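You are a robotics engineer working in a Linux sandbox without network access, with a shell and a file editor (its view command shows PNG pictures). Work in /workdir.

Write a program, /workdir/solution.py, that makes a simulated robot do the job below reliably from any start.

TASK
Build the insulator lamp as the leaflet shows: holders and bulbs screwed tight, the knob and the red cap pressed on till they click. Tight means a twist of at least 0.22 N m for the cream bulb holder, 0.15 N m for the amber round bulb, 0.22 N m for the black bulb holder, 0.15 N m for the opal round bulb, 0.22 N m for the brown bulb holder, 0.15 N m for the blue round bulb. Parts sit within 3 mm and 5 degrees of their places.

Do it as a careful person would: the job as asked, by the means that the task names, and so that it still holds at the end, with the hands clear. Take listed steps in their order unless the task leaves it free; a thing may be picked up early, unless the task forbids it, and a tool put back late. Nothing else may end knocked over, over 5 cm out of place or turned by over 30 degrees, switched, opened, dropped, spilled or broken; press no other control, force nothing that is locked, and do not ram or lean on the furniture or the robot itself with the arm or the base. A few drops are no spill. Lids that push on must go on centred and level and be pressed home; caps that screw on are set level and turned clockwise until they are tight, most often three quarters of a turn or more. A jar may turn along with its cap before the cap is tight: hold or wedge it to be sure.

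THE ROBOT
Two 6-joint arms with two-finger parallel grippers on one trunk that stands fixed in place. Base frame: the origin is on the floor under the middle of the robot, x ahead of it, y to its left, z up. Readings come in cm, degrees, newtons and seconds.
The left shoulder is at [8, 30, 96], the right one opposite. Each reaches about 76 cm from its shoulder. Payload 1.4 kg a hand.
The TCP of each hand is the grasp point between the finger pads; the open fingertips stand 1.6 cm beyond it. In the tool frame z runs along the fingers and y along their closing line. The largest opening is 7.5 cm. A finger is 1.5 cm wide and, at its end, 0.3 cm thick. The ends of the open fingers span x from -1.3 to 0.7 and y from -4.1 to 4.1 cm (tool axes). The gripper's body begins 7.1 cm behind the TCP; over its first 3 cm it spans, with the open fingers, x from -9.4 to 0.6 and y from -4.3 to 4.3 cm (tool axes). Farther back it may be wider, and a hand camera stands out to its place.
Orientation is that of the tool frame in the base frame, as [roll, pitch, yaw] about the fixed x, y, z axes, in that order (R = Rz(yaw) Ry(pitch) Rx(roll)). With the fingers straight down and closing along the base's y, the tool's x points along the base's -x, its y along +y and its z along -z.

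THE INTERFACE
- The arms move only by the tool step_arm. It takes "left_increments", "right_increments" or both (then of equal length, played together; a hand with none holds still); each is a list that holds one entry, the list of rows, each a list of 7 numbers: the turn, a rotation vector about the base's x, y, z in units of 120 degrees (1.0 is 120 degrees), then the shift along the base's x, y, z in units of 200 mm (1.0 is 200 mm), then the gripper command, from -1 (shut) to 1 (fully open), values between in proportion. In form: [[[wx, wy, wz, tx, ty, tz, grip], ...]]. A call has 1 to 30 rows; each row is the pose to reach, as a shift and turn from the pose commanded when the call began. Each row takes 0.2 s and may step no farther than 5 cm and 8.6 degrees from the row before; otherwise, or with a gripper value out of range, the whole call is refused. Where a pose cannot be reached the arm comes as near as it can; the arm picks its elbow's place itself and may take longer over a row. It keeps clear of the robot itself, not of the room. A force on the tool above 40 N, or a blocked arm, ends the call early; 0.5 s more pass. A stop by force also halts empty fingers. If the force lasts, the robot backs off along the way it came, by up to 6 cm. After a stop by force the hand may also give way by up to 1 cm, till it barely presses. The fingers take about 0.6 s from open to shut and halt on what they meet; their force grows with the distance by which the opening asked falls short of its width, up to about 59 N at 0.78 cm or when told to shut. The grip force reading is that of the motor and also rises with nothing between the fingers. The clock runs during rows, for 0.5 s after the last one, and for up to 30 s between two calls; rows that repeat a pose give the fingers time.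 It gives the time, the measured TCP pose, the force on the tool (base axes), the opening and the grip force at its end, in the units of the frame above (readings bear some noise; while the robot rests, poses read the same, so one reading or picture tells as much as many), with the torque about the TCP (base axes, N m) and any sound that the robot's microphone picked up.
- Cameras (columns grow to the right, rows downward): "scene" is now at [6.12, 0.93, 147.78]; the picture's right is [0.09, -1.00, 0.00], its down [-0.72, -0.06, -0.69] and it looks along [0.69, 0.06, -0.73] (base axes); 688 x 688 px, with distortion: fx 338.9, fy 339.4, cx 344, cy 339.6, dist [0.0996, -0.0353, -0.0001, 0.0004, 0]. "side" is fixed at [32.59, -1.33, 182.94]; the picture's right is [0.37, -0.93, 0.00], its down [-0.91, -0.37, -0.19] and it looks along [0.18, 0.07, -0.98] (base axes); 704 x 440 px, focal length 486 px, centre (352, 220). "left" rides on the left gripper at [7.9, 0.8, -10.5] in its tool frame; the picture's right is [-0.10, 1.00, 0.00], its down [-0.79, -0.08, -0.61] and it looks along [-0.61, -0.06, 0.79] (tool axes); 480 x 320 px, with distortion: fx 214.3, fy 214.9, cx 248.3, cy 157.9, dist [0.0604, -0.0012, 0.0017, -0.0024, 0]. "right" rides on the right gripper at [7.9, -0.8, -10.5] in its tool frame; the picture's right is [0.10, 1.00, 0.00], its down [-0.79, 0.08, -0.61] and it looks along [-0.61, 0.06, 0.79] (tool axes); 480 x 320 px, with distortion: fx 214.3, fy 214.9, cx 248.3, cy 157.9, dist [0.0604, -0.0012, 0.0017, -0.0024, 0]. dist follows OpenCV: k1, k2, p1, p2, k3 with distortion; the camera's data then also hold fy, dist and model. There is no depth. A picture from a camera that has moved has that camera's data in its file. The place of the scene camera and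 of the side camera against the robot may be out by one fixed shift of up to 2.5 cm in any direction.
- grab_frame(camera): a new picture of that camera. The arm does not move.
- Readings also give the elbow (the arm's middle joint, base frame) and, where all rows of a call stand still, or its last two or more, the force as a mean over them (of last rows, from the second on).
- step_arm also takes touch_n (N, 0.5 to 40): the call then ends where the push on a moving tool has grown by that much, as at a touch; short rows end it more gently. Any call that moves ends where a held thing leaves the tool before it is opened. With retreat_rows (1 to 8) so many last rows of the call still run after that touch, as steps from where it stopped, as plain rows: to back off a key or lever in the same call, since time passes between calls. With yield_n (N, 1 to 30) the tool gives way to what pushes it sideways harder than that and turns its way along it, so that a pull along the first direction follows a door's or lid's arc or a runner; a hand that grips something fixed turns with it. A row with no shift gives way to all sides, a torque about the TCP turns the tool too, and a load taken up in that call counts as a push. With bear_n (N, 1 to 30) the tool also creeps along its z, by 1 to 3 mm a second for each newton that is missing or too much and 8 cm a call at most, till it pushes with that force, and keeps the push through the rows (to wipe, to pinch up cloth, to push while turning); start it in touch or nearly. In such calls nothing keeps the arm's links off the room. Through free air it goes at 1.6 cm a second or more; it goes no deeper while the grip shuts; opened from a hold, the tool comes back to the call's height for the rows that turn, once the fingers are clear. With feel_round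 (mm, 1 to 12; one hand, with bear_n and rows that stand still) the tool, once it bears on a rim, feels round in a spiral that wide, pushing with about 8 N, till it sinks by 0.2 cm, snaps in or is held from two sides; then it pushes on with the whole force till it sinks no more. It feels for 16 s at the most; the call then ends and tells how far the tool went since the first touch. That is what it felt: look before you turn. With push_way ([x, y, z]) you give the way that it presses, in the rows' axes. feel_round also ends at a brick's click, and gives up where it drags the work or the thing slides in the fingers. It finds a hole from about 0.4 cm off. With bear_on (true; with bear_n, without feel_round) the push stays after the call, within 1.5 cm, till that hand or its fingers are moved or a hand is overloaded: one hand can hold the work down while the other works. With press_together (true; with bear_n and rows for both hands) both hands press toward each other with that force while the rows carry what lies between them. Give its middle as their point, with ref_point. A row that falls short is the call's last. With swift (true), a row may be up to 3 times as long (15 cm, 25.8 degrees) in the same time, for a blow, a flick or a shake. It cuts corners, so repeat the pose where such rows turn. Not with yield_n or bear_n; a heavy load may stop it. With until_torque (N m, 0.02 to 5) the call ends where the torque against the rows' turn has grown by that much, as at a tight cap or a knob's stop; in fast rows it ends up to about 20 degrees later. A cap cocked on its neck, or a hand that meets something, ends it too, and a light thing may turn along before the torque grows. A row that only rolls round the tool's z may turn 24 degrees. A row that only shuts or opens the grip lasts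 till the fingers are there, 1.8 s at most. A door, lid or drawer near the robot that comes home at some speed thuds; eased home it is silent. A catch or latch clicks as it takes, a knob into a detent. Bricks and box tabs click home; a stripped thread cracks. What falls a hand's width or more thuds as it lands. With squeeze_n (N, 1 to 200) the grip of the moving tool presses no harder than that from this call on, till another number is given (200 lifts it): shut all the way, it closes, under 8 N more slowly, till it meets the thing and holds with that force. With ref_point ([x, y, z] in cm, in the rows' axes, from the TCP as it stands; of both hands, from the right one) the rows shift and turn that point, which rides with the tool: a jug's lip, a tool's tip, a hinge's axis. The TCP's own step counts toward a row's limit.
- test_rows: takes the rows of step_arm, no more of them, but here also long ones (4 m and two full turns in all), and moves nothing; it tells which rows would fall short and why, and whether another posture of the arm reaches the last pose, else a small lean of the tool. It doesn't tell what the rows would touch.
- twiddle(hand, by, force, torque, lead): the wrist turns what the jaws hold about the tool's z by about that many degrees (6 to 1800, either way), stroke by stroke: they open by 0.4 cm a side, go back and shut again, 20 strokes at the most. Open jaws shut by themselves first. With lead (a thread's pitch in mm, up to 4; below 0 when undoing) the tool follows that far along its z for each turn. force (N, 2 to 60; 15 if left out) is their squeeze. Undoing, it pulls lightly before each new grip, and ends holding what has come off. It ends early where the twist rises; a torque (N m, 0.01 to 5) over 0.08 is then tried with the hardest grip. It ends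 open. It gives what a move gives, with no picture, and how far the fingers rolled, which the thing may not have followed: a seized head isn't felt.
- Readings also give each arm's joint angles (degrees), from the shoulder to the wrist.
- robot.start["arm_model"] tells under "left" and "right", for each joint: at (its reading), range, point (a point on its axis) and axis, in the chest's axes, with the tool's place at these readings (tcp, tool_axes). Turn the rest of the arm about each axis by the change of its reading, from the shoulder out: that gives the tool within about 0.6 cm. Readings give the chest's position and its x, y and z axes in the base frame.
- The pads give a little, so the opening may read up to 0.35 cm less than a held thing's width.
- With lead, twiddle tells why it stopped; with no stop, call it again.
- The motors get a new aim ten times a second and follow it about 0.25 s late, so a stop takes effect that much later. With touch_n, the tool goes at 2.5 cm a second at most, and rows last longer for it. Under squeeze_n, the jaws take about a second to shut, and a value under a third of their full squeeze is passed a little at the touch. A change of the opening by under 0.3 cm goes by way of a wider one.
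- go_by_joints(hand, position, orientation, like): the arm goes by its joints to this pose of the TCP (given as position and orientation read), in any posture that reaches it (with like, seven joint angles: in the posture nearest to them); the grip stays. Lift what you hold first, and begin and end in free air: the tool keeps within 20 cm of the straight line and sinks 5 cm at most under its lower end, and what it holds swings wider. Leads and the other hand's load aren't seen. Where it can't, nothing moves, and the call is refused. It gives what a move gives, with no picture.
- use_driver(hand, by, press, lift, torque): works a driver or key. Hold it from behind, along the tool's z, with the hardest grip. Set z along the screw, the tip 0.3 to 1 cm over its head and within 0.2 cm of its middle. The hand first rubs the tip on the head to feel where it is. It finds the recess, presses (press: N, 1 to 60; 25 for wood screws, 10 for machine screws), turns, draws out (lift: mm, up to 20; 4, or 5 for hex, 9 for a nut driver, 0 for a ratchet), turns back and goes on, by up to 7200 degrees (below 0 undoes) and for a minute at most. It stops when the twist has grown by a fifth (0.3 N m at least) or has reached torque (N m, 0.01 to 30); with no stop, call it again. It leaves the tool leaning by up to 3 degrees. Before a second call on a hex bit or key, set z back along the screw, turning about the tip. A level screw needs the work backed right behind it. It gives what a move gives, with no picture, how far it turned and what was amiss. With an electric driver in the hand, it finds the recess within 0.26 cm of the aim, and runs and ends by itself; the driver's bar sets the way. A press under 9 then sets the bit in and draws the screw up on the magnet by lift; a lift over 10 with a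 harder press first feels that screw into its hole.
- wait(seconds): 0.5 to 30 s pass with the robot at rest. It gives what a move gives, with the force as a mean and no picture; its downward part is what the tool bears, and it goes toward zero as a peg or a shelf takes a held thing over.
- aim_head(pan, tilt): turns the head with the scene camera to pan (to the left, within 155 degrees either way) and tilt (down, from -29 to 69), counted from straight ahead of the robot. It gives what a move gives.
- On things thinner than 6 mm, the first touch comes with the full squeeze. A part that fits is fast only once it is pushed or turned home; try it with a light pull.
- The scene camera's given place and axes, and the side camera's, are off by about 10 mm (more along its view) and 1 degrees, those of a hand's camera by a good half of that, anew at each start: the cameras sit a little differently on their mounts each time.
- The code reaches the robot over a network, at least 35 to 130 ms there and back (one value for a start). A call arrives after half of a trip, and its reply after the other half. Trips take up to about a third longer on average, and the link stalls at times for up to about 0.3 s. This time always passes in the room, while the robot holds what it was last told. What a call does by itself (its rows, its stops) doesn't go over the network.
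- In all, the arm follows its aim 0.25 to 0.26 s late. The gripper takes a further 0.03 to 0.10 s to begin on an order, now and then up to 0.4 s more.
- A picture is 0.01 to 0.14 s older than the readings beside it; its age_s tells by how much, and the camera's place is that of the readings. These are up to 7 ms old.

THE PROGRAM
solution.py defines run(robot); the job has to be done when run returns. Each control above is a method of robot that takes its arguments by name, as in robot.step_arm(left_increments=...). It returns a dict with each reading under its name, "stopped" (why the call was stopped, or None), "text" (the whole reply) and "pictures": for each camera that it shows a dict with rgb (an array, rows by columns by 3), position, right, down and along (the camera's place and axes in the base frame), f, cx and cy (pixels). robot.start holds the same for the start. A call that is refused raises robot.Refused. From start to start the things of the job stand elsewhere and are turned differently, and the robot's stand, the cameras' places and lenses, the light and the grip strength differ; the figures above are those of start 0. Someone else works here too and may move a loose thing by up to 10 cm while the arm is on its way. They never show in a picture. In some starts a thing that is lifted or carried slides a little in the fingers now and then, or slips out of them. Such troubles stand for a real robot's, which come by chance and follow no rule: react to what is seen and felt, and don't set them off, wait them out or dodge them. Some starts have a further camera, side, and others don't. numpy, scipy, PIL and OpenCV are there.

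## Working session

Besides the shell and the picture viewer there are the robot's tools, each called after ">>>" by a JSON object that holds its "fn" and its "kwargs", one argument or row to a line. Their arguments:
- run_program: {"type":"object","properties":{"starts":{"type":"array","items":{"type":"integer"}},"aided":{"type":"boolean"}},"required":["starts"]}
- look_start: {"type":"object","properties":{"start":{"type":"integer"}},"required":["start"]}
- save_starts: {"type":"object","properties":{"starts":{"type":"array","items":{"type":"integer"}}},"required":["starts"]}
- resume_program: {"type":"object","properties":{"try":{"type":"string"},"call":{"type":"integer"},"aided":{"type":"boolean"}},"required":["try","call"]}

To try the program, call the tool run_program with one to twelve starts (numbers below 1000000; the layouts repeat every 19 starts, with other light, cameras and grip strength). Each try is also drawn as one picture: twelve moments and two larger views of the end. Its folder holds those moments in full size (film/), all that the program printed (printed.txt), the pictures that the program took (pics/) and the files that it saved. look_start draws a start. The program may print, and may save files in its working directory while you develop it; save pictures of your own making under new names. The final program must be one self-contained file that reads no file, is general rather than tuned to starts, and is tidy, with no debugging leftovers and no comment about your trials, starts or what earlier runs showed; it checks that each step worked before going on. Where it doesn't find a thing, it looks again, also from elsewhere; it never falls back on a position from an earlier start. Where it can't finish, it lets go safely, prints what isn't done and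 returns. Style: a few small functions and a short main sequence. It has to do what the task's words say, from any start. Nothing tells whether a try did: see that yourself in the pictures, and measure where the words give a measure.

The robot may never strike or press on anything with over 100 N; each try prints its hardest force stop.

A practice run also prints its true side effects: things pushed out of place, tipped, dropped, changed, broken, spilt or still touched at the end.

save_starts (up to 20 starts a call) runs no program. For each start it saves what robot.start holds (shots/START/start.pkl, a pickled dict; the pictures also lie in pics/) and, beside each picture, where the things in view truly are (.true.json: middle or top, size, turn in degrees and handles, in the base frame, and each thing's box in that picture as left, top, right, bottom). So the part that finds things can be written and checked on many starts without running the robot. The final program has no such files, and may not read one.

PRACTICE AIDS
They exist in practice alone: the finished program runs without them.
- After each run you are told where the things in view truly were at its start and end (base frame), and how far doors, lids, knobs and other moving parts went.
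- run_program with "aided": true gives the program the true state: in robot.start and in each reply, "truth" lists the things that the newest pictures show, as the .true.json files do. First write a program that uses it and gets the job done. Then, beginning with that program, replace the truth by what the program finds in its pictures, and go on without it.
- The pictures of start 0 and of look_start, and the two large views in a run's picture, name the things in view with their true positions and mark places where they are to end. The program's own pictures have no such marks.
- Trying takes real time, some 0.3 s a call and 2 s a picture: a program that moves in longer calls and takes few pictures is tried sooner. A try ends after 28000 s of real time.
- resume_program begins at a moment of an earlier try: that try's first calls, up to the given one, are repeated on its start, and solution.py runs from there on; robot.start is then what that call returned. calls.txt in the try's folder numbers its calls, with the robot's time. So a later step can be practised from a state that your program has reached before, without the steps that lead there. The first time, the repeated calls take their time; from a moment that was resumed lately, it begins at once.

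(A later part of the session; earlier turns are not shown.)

```bash
cd /workdir && ls -la . src dev && cat mk.sh
```

```text
.:
total 88
drwxr-xr-x 10 agent agent  4096 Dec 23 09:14 .
drwxr-xr-x 22 root  root   4096 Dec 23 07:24 ..
drwxr-xr-x  2 agent agent  4096 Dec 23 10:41 __pycache__
drwxr-xr-x  2 agent agent  4096 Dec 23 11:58 dev
-rwxr-xr-x  1 agent agent   110 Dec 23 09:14 mk.sh
drwxr-xr-x  2 agent agent  4096 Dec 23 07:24 pics
drwxr-xr-x 22 agent agent  4096 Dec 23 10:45 runs
drwxr-xr-x 21 agent agent  4096 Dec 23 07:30 shots
-rw-r--r--  1 agent agent 38596 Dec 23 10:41 solution.py
drwxr-xr-x  2 agent agent  4096 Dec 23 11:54 src
drwxr-xr-x  3 agent agent  4096 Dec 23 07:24 start0
drwxr-xr-x  2 agent agent  4096 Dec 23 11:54 v

dev:
total 191476
drwxr-xr-x  2 agent agent     4096 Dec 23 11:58 .
drwxr-xr-x 10 agent agent     4096 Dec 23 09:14 ..
-rw-r--r--  1 agent agent 25348410 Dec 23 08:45 C12left.pkl
-rw-r--r--  1 agent agent 25348696 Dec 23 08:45 C12right.pkl
-rw-r--r--  1 agent agent 25348372 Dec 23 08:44 C17left.pkl
-rw-r--r--  1 agent agent 25348551 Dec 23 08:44 C17right.pkl
-rw-r--r--  1 agent agent 25348440 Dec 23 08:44 C2left.pkl
-rw-r--r--  1 agent agent 25348528 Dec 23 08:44 C2right.pkl
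-rw-r--r--  1 agent agent 21901260 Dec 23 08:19 D.pkl
-rw-r--r--  1 agent agent 21883107 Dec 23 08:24 D2.pkl
-rw-r--r--  1 agent agent     1205 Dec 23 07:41 cam.py
-rw-r--r--  1 agent agent      801 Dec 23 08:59 core.py
-rw-r--r--  1 agent agent     1795 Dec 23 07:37 e1.py
-rw-r--r--  1 agent agent     1884 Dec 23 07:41 e2.py
-rw-r--r--  1 agent agent     1738 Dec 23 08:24 e3.py
-rw-r--r--  1 agent agent     2074 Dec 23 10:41 fake.py
-rw-r--r--  1 agent agent     7200 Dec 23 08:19 fit0.py
-rw-r--r--  1 agent agent      969 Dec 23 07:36 kin.py
-rw-r--r--  1 agent agent      674 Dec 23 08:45 l.txt
-rw-r--r--  1 agent agent     1019 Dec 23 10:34 ld.py
-rw-r--r--  1 agent agent     4273 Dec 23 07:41 lib0.py
-rw-r--r--  1 agent agent      676 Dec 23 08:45 r.txt
-rw-r--r--  1 agent agent      928 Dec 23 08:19 t1.py
-rw-r--r--  1 agent agent     2500 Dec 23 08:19 t2.py
-rw-r--r--  1 agent agent     3021 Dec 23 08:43 t3.py
-rw-r--r--  1 agent agent      434 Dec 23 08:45 t4.py
-rw-r--r--  1 agent agent     1236 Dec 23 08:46 t5.py
-rw-r--r--  1 agent agent     2320 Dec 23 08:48 t6.py
-rw-r--r--  1 agent agent     1058 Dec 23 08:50 t7.py
-rw-r--r--  1 agent agent     1886 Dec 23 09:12 u1.py
-rw-r--r--  1 agent agent     2127 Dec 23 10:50 u10.py
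-rw-r--r--  1 agent agent     1039 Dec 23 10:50 u11.py
-rw-r--r--  1 agent agent      601 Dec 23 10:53 u12.py
-rw-r--r--  1 agent agent     1918 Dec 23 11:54 u13.py
-rw-r--r--  1 agent agent      480 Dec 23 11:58 u14.py
-rw-r--r--  1 agent agent      438 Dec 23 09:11 u2.py
-rw-r--r--  1 agent agent      286 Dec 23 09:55 u3.py
-rw-r--r--  1 agent agent      578 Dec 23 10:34 u4.py
-rw-r--r--  1 agent agent      666 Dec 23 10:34 u5.py
-rw-r--r--  1 agent agent     1744 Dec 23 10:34 u6.py
-rw-r--r--  1 agent agent     3130 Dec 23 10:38 u7.py
-rw-r--r--  1 agent agent      185 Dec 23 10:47 u8.py
-rw-r--r--  1 agent agent     1916 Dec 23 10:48 u9.py
-rw-r--r--  1 agent agent      775 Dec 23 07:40 vw.py
-rw-r--r--  1 agent agent     4532 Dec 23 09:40 x1.py
-rw-r--r--  1 agent agent     1268 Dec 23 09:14 x2.py
-rw-r--r--  1 agent agent      453 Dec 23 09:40 x3.py
-rw-r--r--  1 agent agent     1197 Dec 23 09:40 x4.py
-rw-r--r--  1 agent agent     3475 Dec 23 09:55 x5.py
-rw-r--r--  1 agent agent     1819 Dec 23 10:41 x6.py

src:
total 72
drwxr-xr-x  2 agent agent  4096 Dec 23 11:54 .
drwxr-xr-x 10 agent agent  4096 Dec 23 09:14 ..
-rw-r--r--  1 agent agent  8271 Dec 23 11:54 a_geom.py
-rw-r--r--  1 agent agent 16694 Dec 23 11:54 b_world.py
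-rw-r--r--  1 agent agent  7003 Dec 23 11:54 c_find.py
-rw-r--r--  1 agent agent  4482 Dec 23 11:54 d_arm.py
-rw-r--r--  1 agent agent  5429 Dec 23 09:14 e_plan.py
-rw-r--r--  1 agent agent  1138 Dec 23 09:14 g_cell.py
-rw-r--r--  1 agent agent  2978 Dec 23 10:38 z_dev.py
#!/bin/bash
cd /workdir; cat src/[a-y]_*.py src/z_dev.py "$@" > solution.py; python -m py_compile solution.py
```

```bash
cd /workdir && cat src/a_geom.py
```

```text
"""Build the insulator lamp. Lengths are in cm, angles in degrees, poses are 4 x 4 matrices."""
import copy
from collections import namedtuple

import cv2
import numpy as np
from numpy.linalg import inv, norm, solve
from scipy.spatial import ConvexHull
from scipy.spatial.transform import Rotation

X, Y, Z = np.eye(3)
TABLE = 74.0
DEG = np.pi / 180


# ---------------------------------------------------------------- poses

def pose(shift=(0, 0, 0), turn=(0, 0, 0)):
    """The pose with this position and rotation vector."""
    T = np.eye(4)
    T[:3, :3] = cv2.Rodrigues(np.asarray(turn, float) * DEG)[0]
    T[:3, 3] = shift
    return T


def rotvec(T):
    return Rotation.from_matrix(T[:3, :3]).as_rotvec(degrees=True)


def apply(T, points):
    return points @ T[:3, :3].T + T[:3, 3]


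def unit(v):
    return v / (norm(v, axis=-1, keepdims=True) + 1e-12)


def adjoint(T):
    """Carries a small motion (shift, turn) from the frame T into the frame that T is given in."""
    A = np.zeros((6, 6))
    A[:3, :3] = A[3:, 3:] = T[:3, :3]
    A[:3, 3:] = np.cross(T[:3, 3], T[:3, :3].T).T * DEG
    return A


def aim(point, yaw, tilt):
    """The tool at a point with its closing line level, its fingers tilted from straight down toward yaw."""
    return pose(point, Z * yaw) @ pose(turn=Y * (180 - tilt))


# ---------------------------------------------------------------- arm kinematics

SIDE = {"left": 1, "right": -1}
UPPER_ARM, FOREARM, WRIST = 26.4, 25.22, 7.4
LINKS = [((0, 0, 0), Z), ((2, 0, 0), Y), ((0, 0, UPPER_ARM), Y),
         ((0, 0, FOREARM), Y), ((0, 0, WRIST), X), ((0, 0, 0), Z)]
TOOL = np.array([4.4, 0, 16.63])
LOWEST = np.array([-100, -80, 6, -73, -87, -117])
HIGHEST = np.array([100, 116, 158, 101, 87, 117])


def shoulder(side):
    return np.array([6, 30 * SIDE[side], 96.0])


def chain(side, joints):
    """The frames of the six joints, then that of the tool."""
    frames = [pose(shoulder(side))]
    for (shift, axis), angle in zip(LINKS, joints):
        frames.append(frames[-1] @ pose(shift, axis * angle))
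    return frames[1:] + [frames[-1] @ pose(TOOL)]


def joints_for(side, T):
    """Joint angles for tool poses. Beyond the arm's reach the elbow's angle is negative."""
    R = T[..., :3, :3]
    x, y, z = np.moveaxis(T[..., :3, 3] - R @ TOOL - shoulder(side), -1, 0)
    heading = np.arctan2(y, x)
    c, s = np.cos(heading)[..., None], np.sin(heading)[..., None]
    ahead, across = c * R[..., 0, :] + s * R[..., 1, :], c * R[..., 1, :] - s * R[..., 0, :]
    pitch = np.arctan2(ahead[..., 2], R[..., 2, 2]) % (2 * np.pi)
    r, z = np.hypot(x, y) - 2 - WRIST * np.sin(pitch), z - WRIST * np.cos(pitch)
    cosine = (r * r + z * z - UPPER_ARM ** 2 - FOREARM ** 2) / (2 * UPPER_ARM * FOREARM)
    elbow = np.arccos(np.clip(cosine, -1, 1))
    upper = np.arctan2(r, z) - np.arctan2(FOREARM * np.sin(elbow), UPPER_ARM + FOREARM * np.cos(elbow))
    return np.stack([heading, upper, elbow - np.maximum(cosine - 1, 0), pitch - upper - elbow,
                     -np.arcsin(np.clip(across[..., 2], -1, 1)), np.arctan2(across[..., 0], across[..., 1])], -1) / DEG


# ---------------------------------------------------------------- shapes

class Round:
    """A turned solid. Its profile of (radius, height) runs from the foot over the outside to the top."""
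    SPOKES = np.array([(np.cos(a), np.sin(a), 0) for a in np.arange(48) * np.pi / 24])

    def __init__(self, profile, at=(0, 0, 0)):
        corners = np.array(profile, float)
        self.profile = np.vstack([np.linspace(a, b, int(abs(b[1] - a[1]) / 0.3) + 1, endpoint=False)
                                  for a, b in zip(corners, corners[1:])] + [corners[-1]])
        self.normals = unit(np.diff(self.profile, axis=0))[:, ::-1] * [1, -1]
        self.sharp = (self.normals[1:] * self.normals[:-1]).sum(1) < 0.5
        self.outside = corners[:corners[:, 1].argmax() + 1].T
        self.radius, self.height = corners.max(0)
        self.at = np.array(at, float)
        self.centre, self.extent = self.at + Z * self.height / 2, np.hypot(self.radius, self.height / 2)

    def distance(self, points):
        x, y, z = np.moveaxis(points - self.at, -1, 0)
        return np.maximum(np.hypot(x, y) - np.interp(z, *self.outside[::-1]), np.maximum(-z, z - self.height))

    def edges(self, eye):
        """Short pieces (middles, spans) of the outline and the creases that face the eye."""
        eye = eye - self.at
        (r, z), (nr, nz) = self.profile.T, self.normals.T
        level = nr * r[1:] + nz * (z[1:] - eye[2])
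        facing = np.outer(nr, self.SPOKES @ eye) > level[:, None]
        k, j = np.nonzero((facing[1:] != facing[:-1]) | (self.sharp[:, None] & facing[1:]))
        rings = self.SPOKES[j] * r[k + 1, None]
        middles, spans = [rings + np.outer(z[k + 1], Z)], [np.cross(Z, rings) * np.pi / 24]
        cosine = level / (nr * np.hypot(*eye[:2]) + 1e-9)
        k = np.nonzero(abs(cosine) < 1)[0]
        for sign in (1, -1):
            a = np.arctan2(eye[1], eye[0]) + sign * np.arccos(cosine[k])
            low, high = (np.c_[r[i] * np.cos(a), r[i] * np.sin(a), z[i]] for i in (k, k + 1))
            middles.append((low + high) / 2)
            spans.append(high - low)
        return np.vstack(middles) + self.at, np.vstack(spans)


class Block:
    """A convex solid, of which only the given lines show as edges."""

    def __init__(self, corners, lines):
        corners = np.array(corners, float)
        self.planes = np.unique(ConvexHull(corners).equations.round(4), axis=0)
        self.centre, self.half = (corners.max(0) + corners.min(0)) / 2, np.ptp(corners, axis=0) / 2
        self.extent = norm(corners - self.centre, axis=1).max()
        cuts = [np.linspace(corners[a], corners[b], int(norm(corners[a] - corners[b]) / 0.4) + 2) for a, b in lines]
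        self.pieces = np.vstack([(c[1:] + c[:-1]) / 2 for c in cuts]), np.vstack([np.diff(c, axis=0) for c in cuts])

    def distance(self, points):
        return (points @ self.planes[:, :3].T + self.planes[:, 3]).max(-1)

    def edges(self, eye):
        return self.pieces


def box(x, y, bottom, top):
    corners = [(a * x, b * y, z) for z in (top, bottom) for a, b in ((1, 1), (1, -1), (-1, -1), (-1, 1))]
    return Block(corners, [(i, (i + 1) % 4) for i in range(4)] + [(i, i + 4) for i in range(4)])


FINGER_CORNERS = np.array([(-4.18, 0, -4), (-0.75, 0, 1.25), (0.61, 0, 1.32), (0.61, 0.25, 1.32), (0.7, 0.7, -1.46),
                           (0.69, 1.58, -3.5), (0.7, 2.6, -6.4), (0.7, 0, -7), (-0.75, 0.25, 1.25), (-6, 0, -7), (-5, 1.5, -7)])


def finger(sign):
    return Block(FINGER_CORNERS * [1, sign, 1], [(i, i + 1) for i in range(5)])


def arc(r, z, wide, high, start, end):
    return [(r + wide * np.cos(a), z + high * np.sin(a)) for a in np.arange(start, end + 1, 15) * DEG]


def bored(outside, bore):
    height = outside[-1][1]
    return Round([(bore, 0)] + outside + [(bore, height), (bore, height - 0.1)])


SHAPES = {
    "cup": bored([(2.26, 0), (2.26, 0.95), (0.8, 1.2)], 0.52),
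    "insulator": bored(arc(1.66, 0.7, 0.52, 0.7, -90, 75) + [(1.6, 1.8)] + arc(1.67, 2.9, 0.52, 0.69, -75, 90), 0.57),
    "sleeve": bored([(1.08, 0.03), (1.08, 2.77)], 0.63),
    "collar": bored([(1.28, 0.03), (1.28, 1.37)], 0.62),
    "holder": Round([(0.5, 0), (1.23, 0), (1.88, 1.33), (1.89, 5), (1.57, 5), (1.57, 4.9)]),
    "bulb": Round([(0, 0), (0.35, 0), (1.05, 0.5), (1.27, 0.8), (1.27, 2.55), (1.55, 3.45)] + arc(0, 5.35, 2.24, 2.24, -30, 90)),
    "knob": Round([(0, 0), (1.3, 0), (1.3, 1.5), (1.0, 1.8), (0, 1.8)]),
    "cap": Round([(0, 0), (0.9, 0), (0.9, 1.25), (0.7, 1.5), (0, 1.5)]),
}
BASE_TOP = 4.2
PEGS = {name: Round([(r, 0), (r, h - 0.2), (r - 0.15, h), (0, h)], (x, y, BASE_TOP)) for name, (x, y, r, h) in {
    "short rod": (1.46, 10.24, 0.48, 5.8), "long rod": (1.46, 0, 0.48, 10.8), "third rod": (1.46, -10.24, 0.48, 8.6),
    "switch": (-3.77, 5.22, 0.5, 1.15), "dimmer": (-3.77, -5.22, 0.3, 1.3)}.items()}
WASHERS = [Round([(r, 0), (r, 0.2), (0.3, 0.2)], PEGS[name].at) for name, r in (("switch", 1.1), ("dimmer", 0.8))]
SLAB = box(5.93, 15.44, 0.9, BASE_TOP - 0.03)
BASE = [SLAB, *PEGS.values(), *WASHERS]
RACK = [box(2.9, 10.5, 0, 3)] + [Round([(1.6, 3), (1.42, 3), (1.42, 2.9)], (0, y, 0)) for y in (-7, 0, 7)]
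```

```bash
cd /workdir && cat src/b_world.py
```

```text
# ---------------------------------------------------------------- where everything is

class Belief:
    """A Kalman filter over the small errors of all frames: arms, cameras, the base and the parts."""

    def __init__(self):
        self.cov = np.zeros((0, 0))
        self.frames = []

    def add(self, frame, sigma):
        n = len(self.cov)
        self.cov = np.pad(self.cov, (0, len(sigma)))
        self.frames.append(frame)
        slots = np.arange(n, n + len(sigma))
        self.loosen(slots, sigma)
        return slots

    def loosen(self, slots, sigma):
        self.cov[slots, slots] += np.square(sigma)

    def save(self):
        return self.cov.copy(), [copy.copy(frame) for frame in self.frames]

    def restore(self, saved):
        self.cov = saved[0].copy()
        for frame, old in zip(self.frames, saved[1]):
            vars(frame).update(vars(old))

    def tie(self, slots, rows, sigma):
        """These errors become the given combinations of the present ones, plus noise."""
        self.cov[slots] = rows @ self.cov
        self.cov[:, slots] = self.cov @ rows.T
        self.loosen(slots, sigma)

    def update(self, H, information, pull):
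        gain = self.cov @ H.T @ inv(np.eye(len(H)) + information @ H @ self.cov @ H.T)
        step = gain @ pull
        self.cov -= gain @ information @ (H @ self.cov)
        self.cov = (self.cov + self.cov.T) / 2
        for frame in self.frames:
            frame.correct(step[frame.slots])


class Frame:
    """Something with an uncertain pose on its parent, or in the room if it has none."""

    def __init__(self, belief, origin, sigma, parent=None, solids=()):
        self.belief, self.origin, self.parent, self.solids = belief, origin, parent, solids
        self.slots = belief.add(self, sigma)

    def pose(self):
        return self.parent.pose() @ self.origin if self.parent else self.origin

    def jacobian(self):
        J = self.parent.jacobian() if self.parent else np.zeros((6, len(self.belief.cov)))
        J[:, self.slots] += adjoint(self.pose())
        return J

    def against(self, other):
        """How the errors move this frame against another one, in its own axes."""
        return adjoint(inv(self.pose())) @ (self.jacobian() - (other.jacobian() if other else 0))

    def correct(self, step):
        self.origin = self.origin @ pose(step[:3], step[3:])

    def attach(self, parent, origin, keep, sigma):
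        """Moves to a new parent; of its errors, those marked in keep go along."""
        rows = adjoint(inv(origin) @ (inv(parent.pose()) if parent else np.eye(4)) @ self.pose()) @ self.against(parent)
        self.belief.tie(self.slots, rows * np.array(keep)[:, None], sigma)
        self.parent, self.origin = parent, origin


class Camera(Frame):
    table_colour = np.float32([172, 142, 110])


class Wrist:
    """The true tool frame of an arm: its read joints plus their offsets, sag and play, and a shift."""
    PLAY = np.array([0.08, 0.08, 0.08, 0.15, 0.15, 0.15])

    def __init__(self, belief, side, read):
        self.belief, self.side = belief, side
        self.errors = np.r_[np.zeros(6), 0, 0.014, 0.017, 0.028, 0.028, 0.028, np.zeros(9)]
        sigma = np.r_[0.7, 0.7, 0.7, 3, 3, 3, 0, 0.006, 0.008, 0.015, 0.015, 0.015, self.PLAY, 0, 0, 0]
        self.slots = belief.add(self, sigma)
        home = aim(shoulder(side) + [24, 0, 1], 0, 0)
        self.joints = joints_for(side, home)
        self.read(home)
        self.correct(np.r_[np.zeros(18), home[:3, 3] - self.pose()[:3, 3]])
        belief.tie(self.slots[18:], -(adjoint(pose(-home[:3, 3])) @ self.jacobian())[:3], [0.4] * 3)
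        self.read(read)

    def levers(self, joints):
        """The lever of the hand's weight about each joint."""
        frames = chain(self.side, joints)
        weight = apply(frames[5], 8 * Z + X)
        return np.array([np.cross(F[:3, :3] @ axis, F[:3, 3] - weight)[2] for F, (_, axis) in zip(frames, LINKS)])

    def read(self, read):
        """Takes a new reading; the play of each joint that has moved is known less well."""
        joints = joints_for(self.side, read)
        travel = abs(joints - self.joints)
        self.joints, self.lever = joints, self.levers(joints)
        kept = np.exp(-travel / 2)
        play = self.slots[12:18]
        self.belief.tie(play, np.eye(len(self.belief.cov))[play] * kept[:, None], self.PLAY * np.sqrt(1 - kept ** 2))
        self.belief.loosen(self.slots[:6], 0.004 * np.sqrt(travel))
        self.correct(np.r_[np.zeros(12), self.errors[12:18] * (kept - 1), np.zeros(3)])

    def correct(self, step):
        self.errors = self.errors + step
        true = self.joints + self.errors[:6] + self.errors[6:12] * self.lever + self.errors[12:18]
        self.frames = pose(self.errors[18:]) @ np.array(chain(self.side, true))

    def pose(self):
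        return self.frames[-1]

    def jacobian(self):
        axes = np.array([F[:3, :3] @ axis for F, (_, axis) in zip(self.frames, LINKS)])
        turns = np.c_[np.cross(self.frames[:6, :3, 3], axes) * DEG, axes].T
        J = np.zeros((6, len(self.belief.cov)))
        J[:, self.slots] = np.c_[turns, turns * self.lever, turns, np.eye(6, 3)]
        return J

    def joints_for(self, T):
        """What the joints read when the tool truly is at T."""
        joints = joints_for(self.side, pose(-self.errors[18:]) @ T) - self.errors[:6] - self.errors[12:18]
        return joints - self.errors[6:12] * self.levers(joints)


# ---------------------------------------------------------------- pictures

Fit = namedtuple("Fit", "move information pull quality share length pixels")
MARGIN = 45


def camera_pose(picture):
    axes = np.transpose([picture["right"], picture["down"], picture["along"]])
    return pose(picture["position"], Rotation.from_matrix(axes).as_rotvec(degrees=True))


def padded(image):
    return cv2.copyMakeBorder(image, *[MARGIN] * 4, cv2.BORDER_CONSTANT)


def windows(image, pixels, reach):
    """The squares of a padded image round these pixels."""
    return [image[v - reach:v + reach + 1, u - reach:u + reach + 1] for u, v in np.rint(pixels).astype(int) + MARGIN]


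class View:
    """A picture, the frame of the camera that took it and the things that may show in it."""

    def __init__(self, picture, camera, things, last_row=None):
        self.camera, self.things = camera, things
        self.focal = np.array([picture["f"], picture.get("fy", picture["f"])])
        self.middle = np.array([picture["cx"], picture["cy"]])
        self.dist = picture.get("dist", np.zeros(5))
        self.rgb = cv2.GaussianBlur(picture["rgb"].astype(np.float32), (0, 0), 0.6)
        self.size = np.array([self.rgb.shape[1], last_row or self.rgb.shape[0]])
        self.shade = cv2.GaussianBlur(self.rgb.mean(2), (0, 0), 2) + 30
        grey = self.rgb.mean(2, keepdims=True)
        self.vivid = grey + 2.5 * (self.rgb - grey)
        gx, gy = (cv2.Sobel(self.vivid, -1, *d) / (8 * self.shade[..., None]) for d in ((1, 0), (0, 1)))
        xx, yy, xy = (cv2.GaussianBlur((a * b).sum(2), (0, 0), 0.8) for a, b in ((gx, gx), (gy, gy), (gx, gy)))
        self.slopes = padded(np.dstack([xx - yy, 2 * xy, xx + yy]) / (xx + yy + 0.05 ** 2)[..., None])

    def project(self, points):
        """The pixels of points given in the camera's frame."""
        xy = points[..., :2] / np.maximum(points[..., 2:], 0.5)
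        r2 = np.minimum((xy * xy).sum(-1, keepdims=True), 2.5)
        k1, k2, p1, p2 = self.dist[:4]
        gain = 1 + k1 * r2 + k2 * r2 * r2 + 2 * (xy @ [p2, p1])[..., None]
        return (xy * gain + r2 * [p2, p1]) * self.focal + self.middle

    def within(self, points, border=4):
        pixels = self.project(points)
        return (points[..., 2] > 3) & (pixels > border).all(-1) & (pixels < self.size - border - 1).all(-1)

    def sample(self, image, points):
        """The values of an image at a grid of points of the room."""
        return cv2.remap(image, np.float32(self.project(apply(inv(self.camera.pose()), points))), None, cv2.INTER_LINEAR)

    def points_at(self, pixels, height):
        """The points of the room at this height that show at these pixels."""
        rays = np.c_[(pixels - self.middle) / self.focal, np.ones(len(pixels))]
        for _ in range(4):
            rays[:, :2] += 0.85 * (pixels - self.project(rays)) / self.focal
        T = self.camera.pose()
        rays = rays @ T[:3, :3].T
        return T[:3, 3] + rays * (height - T[2, 3]) / np.minimum(rays[:, 2:], -1e-3)

    def covered(self, points):
        return np.any([self.hidden(points, thing, thing.pose(), 0.4) for thing in self.things] + [np.zeros(len(points))], axis=0)

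    def balance(self, spots):
        """Gives each pixel its redness, blueness and brightness against the table, which is bare at these spots."""
        spots = spots[self.within(apply(inv(self.camera.pose()), spots))]
        spots = spots[::len(spots) // 150 + 1]
        spots = spots[~self.covered(spots)]
        if len(spots) > 12:
            self.camera.table_colour = np.median(self.sample(self.rgb, spots[None])[0], axis=0)
        red, green, blue = cv2.split(np.log((self.rgb + 12) / (self.camera.table_colour + 12)))
        self.tint = np.dstack([red - green, blue - green, (red + green + blue) / 3])

    def hidden(self, points, thing, T, margin):
        """Which of these points of the room a thing hides that stands at T."""
        starts = apply(inv(T), points)
        rays = apply(inv(T), self.camera.pose()[:3, 3]) - starts
        rays, lengths = unit(rays), norm(rays, axis=1)
        hidden = np.zeros(len(points), bool)
        for solid in thing.solids:
            along = ((solid.centre - starts) * rays).sum(1)
            near = (norm(starts + rays * along[:, None] - solid.centre, axis=1) < solid.extent) & ~hidden
            if near.any():
                steps = along[near, None] + np.arange(-solid.extent, solid.extent, 0.3)
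                inside = solid.distance(starts[near, None] + rays[near, None] * steps[..., None]) < margin
                hidden[near] = (inside & (steps > 0.25) & (steps < lengths[near, None])).any(1)
        return hidden

    def edges(self, thing, T):
        """The edge pieces that a thing standing at T would show if nothing else were there, in its own frame."""
        eye = apply(inv(T), self.camera.pose()[:3, 3])
        middles, spans = (np.vstack(each) for each in zip(*[solid.edges(eye) for solid in thing.solids]))
        shown = ~self.hidden(apply(T, middles), thing, T, -0.03)
        return middles[shown], spans[shown]

    def outline(self, thing, T):
        """Those of its edge pieces that do show, and their share."""
        middles, spans = self.edges(thing, T)
        shown = self.within(apply(inv(self.camera.pose()) @ T, middles))
        for other in self.things:
            if other is not thing and shown.any():
                shown[shown] = ~self.hidden(apply(T, middles[shown]), other, other.pose(), 0.1)
        return middles[shown], spans[shown], shown.mean()

    def trace(self, seen_from, middles, spans):
        """Pixels, normals and lengths of edge pieces."""
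        pixels = self.project(apply(seen_from, middles))
        tangents = self.project(apply(seen_from, middles + spans)) - pixels
        return pixels, unit(tangents)[:, ::-1] * [1, -1], norm(tangents, axis=1)

    def motion(self, seen_from, points):
        """How the pixels of a thing's points move with a small motion of the thing."""
        moves = [np.tile(axis, (len(points), 1)) for axis in (X, Y, Z)] + [np.cross(axis, points) * DEG for axis in (X, Y, Z)]
        pixels = self.project(apply(seen_from, points))
        return np.moveaxis(self.project(apply(seen_from, points + np.array(moves) * 0.01)) - pixels, 0, -1) * 100

    def overlap(self, pixels, normals, lengths, reach):
        """How well an outline lies on the picture's edges, for every shift within reach."""
        a, b = normals.T
        wanted = np.float32(np.c_[a * a - b * b, 2 * a * b, np.full(len(a), 0.2)] * (lengths / lengths.sum())[:, None])
        return sum(window @ w for window, w in zip(windows(self.slopes, pixels, reach), wanted))

    def best_shift(self, pixels, normals, lengths, cov):
        """The shift in the picture, plausible under cov, that lays an outline best on the edges."""
        reach = int(min(3.5 * np.sqrt(np.linalg.eigvalsh(cov)[1]) + 1, MARGIN))
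        shifts = np.dstack(np.meshgrid(*[np.arange(-reach, reach + 1)] * 2))
        score = self.overlap(pixels, normals, lengths, reach) - 0.015 * (shifts @ inv(cov) * shifts).sum(2)
        return shifts.reshape(-1, 2)[score.argmax()]

    def edge_offsets(self, pixels, normals, reach):
        """How far along its normal each piece's edge lies, and how clear that edge is."""
        steps = np.arange(-reach - 1.5, reach + 1.6, 0.5)
        spots = (pixels[:, None, None] + normals[:, None, None] * steps[:, None, None]
                 + (normals[:, ::-1] * [1, -1])[:, None, None] * np.array([-1, 0, 1])[:, None]).astype(np.float32)
        strip = cv2.remap(self.vivid, spots.reshape(len(pixels), -1, 2), None, cv2.INTER_CUBIC, borderMode=cv2.BORDER_REPLICATE)
        strip = strip.reshape(len(pixels), -1, 3, 3).mean(2)
        u, v = np.clip(pixels, 0, self.size - 1).astype(int).T
        rise = norm(strip[:, 4:] - strip[:, :-4], axis=2) / self.shade[v, u, None]
        before, here, after = rise[:, :-2], rise[:, 1:-1], rise[:, 2:]
        merit = ((here >= before) & (here > after)) * here / (here + 0.25) * np.exp(-1.4 * (steps[3:-3] / reach) ** 2)
        at = np.arange(len(pixels)), merit.argmax(1)
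        fine = 0.25 * (before[at] - after[at]) / np.minimum(before[at] - 2 * here[at] + after[at], -1e-6)
        return steps[3:-3][at[1]] + np.clip(fine, -0.5, 0.5), (merit[at] > 0) * np.clip((here[at] - 0.06) / 0.18, 0, 1)

    def fit(self, thing, T, cov):
        """Fits a thing, expected at T with this covariance, to the edges of the picture."""
        middles, spans, share = self.outline(thing, T)
        if share < 0.12 or len(middles) < 12:
            return None
        seen_from = inv(self.camera.pose()) @ T
        G = self.motion(seen_from, middles.mean(0)[None])[0]
        spread = G @ cov @ G.T + np.eye(2)
        move = cov @ G.T @ solve(spread, self.best_shift(*self.trace(seen_from, middles, spans), spread))
        for reach in (4, 3, 2, 2):
            moved = seen_from @ pose(move[:3], move[3:])
            pixels, normals, lengths = self.trace(moved, middles, spans)
            offsets, clear = self.edge_offsets(pixels, normals, reach)
            rows = np.einsum("ni,nij->nj", normals, self.motion(moved, middles))
            misses = offsets + rows @ move
            for _ in range(3):
                weights = clear * lengths / max(4, lengths.sum() / 40) / (0.3 + (4 / reach * (misses - rows @ move)) ** 2 / 4)
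                information, pull = (rows.T * weights) @ rows, (rows.T * weights) @ misses
                move = cov @ solve(np.eye(6) + information @ cov, pull)
        quality = np.average(clear * np.exp(-(misses - rows @ move) ** 2), weights=lengths)
        return Fit(move, information, pull, quality, share, lengths.sum(), pixels)

    def track(self, thing, least=0.45):
        """Corrects the belief by one thing in the picture; tells whether the thing was where it was expected."""
        H = thing.against(self.camera)
        fit = self.fit(thing, thing.pose(), H @ thing.belief.cov @ H.T)
        if fit and fit.quality > least:
            damping = inv(np.eye(6) + fit.information * np.square([0.02, 0.02, 0.02, 0.1, 0.1, 0.1]))
            thing.belief.update(H, damping @ fit.information, damping @ fit.pull)
        return fit

    def track_all(self, things):
        """Tracks many things, and keeps the corrections only if most of the things agree on them."""
        belief = self.camera.belief
        back = inv(self.camera.pose())
        things = sorted(things, key=lambda thing: norm(apply(back @ thing.pose(), thing.solids[0].centre) - 20 * Z))
        saved, best = belief.save(), (0.4, belief.save(), {})
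        for attempt in range(4):
            fits = {thing: self.track(thing) for thing in things}
            things = [thing for thing in things if fits[thing]]
            agreement = np.mean([fits[thing].quality for thing in things]) if things else 1
            if agreement > best[0] + 0.02:
                best = agreement, belief.save(), fits
            if agreement > 0.62 or attempt + 1 >= len(things):
                break
            belief.restore(saved)
            things = things[1:] + things[:1]
        belief.restore(best[1])
        return best[2]
```

```bash
cd /workdir && cat src/c_find.py
```

```text
# ---------------------------------------------------------------- finding things

# Redness, blueness and brightness against the table, then how widely each of them varies.
COLOURS = {
    "red cap": (0.6, 0.1, -0.45, 0.2, 0.15, 0.35),
    "black knob": (-0.13, 0.24, -0.85, 0.08, 0.1, 0.4),
    "brass cup": (-0.02, -0.27, 0.2, 0.11, 0.22, 0.45),
    "brown insulator": (0.06, 0.15, -0.3, 0.11, 0.11, 0.5),
    "white insulator": (-0.15, 0.21, 0.45, 0.07, 0.08, 0.35),
    "green insulator": (-0.41, 0.07, -0.12, 0.15, 0.1, 0.5),
    "copper sleeve": (0.34, -0.19, -0.47, 0.14, 0.15, 0.4),
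    "steel collar": (-0.12, 0.17, 0.2, 0.06, 0.08, 0.4),
    "cream holder": (-0.08, 0.01, 0.0, 0.06, 0.09, 0.4),
    "black holder": (-0.03, 0.07, -1.1, 0.09, 0.13, 0.35),
    "brown holder": (0.28, -0.15, -0.72, 0.09, 0.11, 0.35),
    "amber bulb": (0.26, -0.52, -0.22, 0.09, 0.22, 0.25),
    "opal bulb": (-0.13, 0.22, 0.38, 0.06, 0.07, 0.25),
    "blue bulb": (-0.5, 0.55, -0.12, 0.15, 0.13, 0.3),
}
CELLS = np.dstack([*np.mgrid[12:94, -66:67], np.full((82, 133), TABLE)])
Model = namedtuple("Model", "solids")


def likeness(name, tint):
    mean, spread = np.reshape(np.float32(COLOURS[name]), (2, 3))
    return np.exp(-np.square((tint - mean) / spread).sum(-1) / 6)


def interior(pixels):
    """Some pixels within an outline."""
    centre = (pixels.max(0) + pixels.min(0) + 2 * pixels.mean(0)) / 4
    some = pixels[::len(pixels) // 24 + 1]
    return centre + (some - centre) * np.resize([0.8, 0.65, 0.45], len(some))[:, None]


def merit(view, name, fit):
    """How well a fit shows the part of this name, by its edges and its colour."""
    u, v = np.clip(interior(fit.pixels), 0, view.size - 1).astype(int).T
    return fit.quality * np.sqrt(likeness(name, np.median(view.tint[v, u], axis=0)))


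class Bench:
    """The table in cells of 1 cm: where its top is, where that is bare, and how far off what stands at its back is."""

    def __init__(self, view):
        redness, blueness, brightness = cv2.split(view.sample(view.tint, CELLS))
        wooden = (abs(redness) < 0.1) & (abs(blueness) < 0.12)
        covered = view.covered(CELLS.reshape(-1, 3)).reshape(wooden.shape)
        foreign = cv2.blur(np.float32(~wooden & ~covered), (7, 7)) > 0.55
        begun = np.maximum.accumulate(cv2.erode(np.uint8(~foreign), np.ones((7, 1)), anchor=(0, 0)) > 0)
        beyond = np.maximum.accumulate(foreign & begun)
        self.top = begun & ~beyond
        self.bare = self.top & (wooden & (brightness > -0.7) | covered)
        self.to_back = self.distance_to(beyond) - self.distance_to(~beyond) - 1
        self.off_top = self.distance_to(self.top)

    @staticmethod
    def distance_to(mask):
        return cv2.distanceTransform(np.uint8(~mask), cv2.DIST_L2, 5)

    @staticmethod
    def at(grid, points):
        i, j = np.clip(np.rint(points - CELLS[0, 0])[..., :2], 0, np.array(grid.shape) - 1).astype(int).T
        return grid[i, j]


def placements(view, image, pattern, height):
    """The poses on the table at which a pattern, a function of x and y, best matches an image at this height."""
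    grid = cv2.resize(CELLS, None, fx=2, fy=2) + Z * height
    plan, (x, y) = view.sample(image, grid), np.mgrid[-40:41, -40:41] / 2
    found = []
    for yaw in range(0, 180, 4):
        c, s = np.cos(yaw * DEG), np.sin(yaw * DEG)
        values = pattern(c * x + s * y, c * y - s * x)
        kernel = np.nan_to_num(values - np.nanmean(values))
        score = cv2.filter2D(plan, -1, np.float32(kernel / abs(kernel).sum()), borderType=cv2.BORDER_REPLICATE)
        found.append((score.max(), yaw, *grid.reshape(-1, 3)[score.argmax(), :2]))
    return [pose([x, y, TABLE], Z * yaw) for _, yaw, x, y in sorted(found, reverse=True)[:3]]


def best_fit(view, solids, poses):
    """The quality and pose of the best fit of a model near one of these poses."""
    cov = np.diag(np.square([0.7, 0.7, 0, 0, 0, 3]))
    fits = [(view.fit(Model(solids), T, cov), T) for T in poses]
    return max([(fit.quality, T @ pose(fit.move[:3], fit.move[3:])) for fit, T in fits if fit] + [(0, None)], key=lambda each: each[0])


def find_base(view):
    def pattern(x, y):
        outside = np.maximum(abs(x) - 6.3, abs(y) - 15.5)
        return np.where(outside < 2, outside < 0, np.nan)

    poses = placements(view, np.clip(view.tint[..., 0], 0, 0.15), pattern, 3)
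    return best_fit(view, BASE, [T @ pose(turn=Z * turn) for T in poses for turn in (0, 180)])


def find_rack(view):
    def pattern(x, y):
        to_hole = np.hypot(x, np.minimum(abs(y), abs(abs(y) - 7)))
        return np.where((abs(x) < 2.6) & (abs(y) < 10), to_hole < 1.3, np.nan)

    return best_fit(view, RACK, placements(view, np.clip(-view.tint[..., 2], 0.2, 0.9), pattern, 3))


def scan(view, name, stance, allowed, most=6):
    """Searches a picture, tile by tile, for a part that rests as stance gives; lists merits and poses."""
    model, reach = Model([SHAPES[name.split()[-1]]]), 12
    centre = apply(stance, model.solids[0].centre)
    colour = likeness(name, view.tint)
    tiles = np.mgrid[reach:view.size[0]:2 * reach, reach:view.size[1]:2 * reach].reshape(2, -1).T
    promising = cv2.dilate(cv2.blur(colour, (5, 5)), np.ones((3 * reach, 3 * reach)))[tiles[:, 1], tiles[:, 0]] > 0.35
    colour, back, found = padded(colour), inv(view.camera.pose()), []
    for tile, point in zip(tiles[promising], view.points_at(tiles[promising], TABLE + centre[2])):
        if not allowed(point, 6):
            continue
        T = pose(point - centre) @ stance
        middles, spans = view.edges(model, T)
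        shown = np.nonzero(view.within(apply(back @ T, middles), -20))[0]
        if len(shown) > 0.5 * len(middles):
            shown = shown[::len(shown) // 60 + 1]
            pixels, normals, lengths = view.trace(back @ T, middles[shown], spans[shown])
            score = view.overlap(pixels, normals, lengths, reach) + 0.7 * np.mean(windows(colour, interior(pixels), reach), axis=0)
            shift = np.array(np.unravel_index(score.argmax(), score.shape))[::-1] - reach
            point = view.points_at((tile + shift)[None], TABLE + centre[2])[0]
            if allowed(point, 0):
                found.append((score.max(), *point))
    points = []
    for _, *point in sorted(found, reverse=True):
        if len(points) < most and all(norm(other - point) > 1 for other in points):
            points.append(np.array(point))
    return [each for point in points for each in refine(view, name, pose(point - centre) @ stance)]


def refine(view, name, T):
    """Fits a part that rests on the table near T; lists its merit and pose if enough of it shows."""
    along = adjoint(inv(T) @ pose(T[:3, 3]))
    cov = along @ np.diag(np.square([0.35, 0.35, 0, 0, 0, 10 * (abs(T[2, 2]) < 0.99)])) @ along.T
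    fit = view.fit(Model([SHAPES[name.split()[-1]]]), T, cov)
    if fit and fit.share > 0.5:
        yield merit(view, name, fit) * min(1, 0.5 + 0.6 * fit.share), T @ pose(fit.move[:3], fit.move[3:])
```

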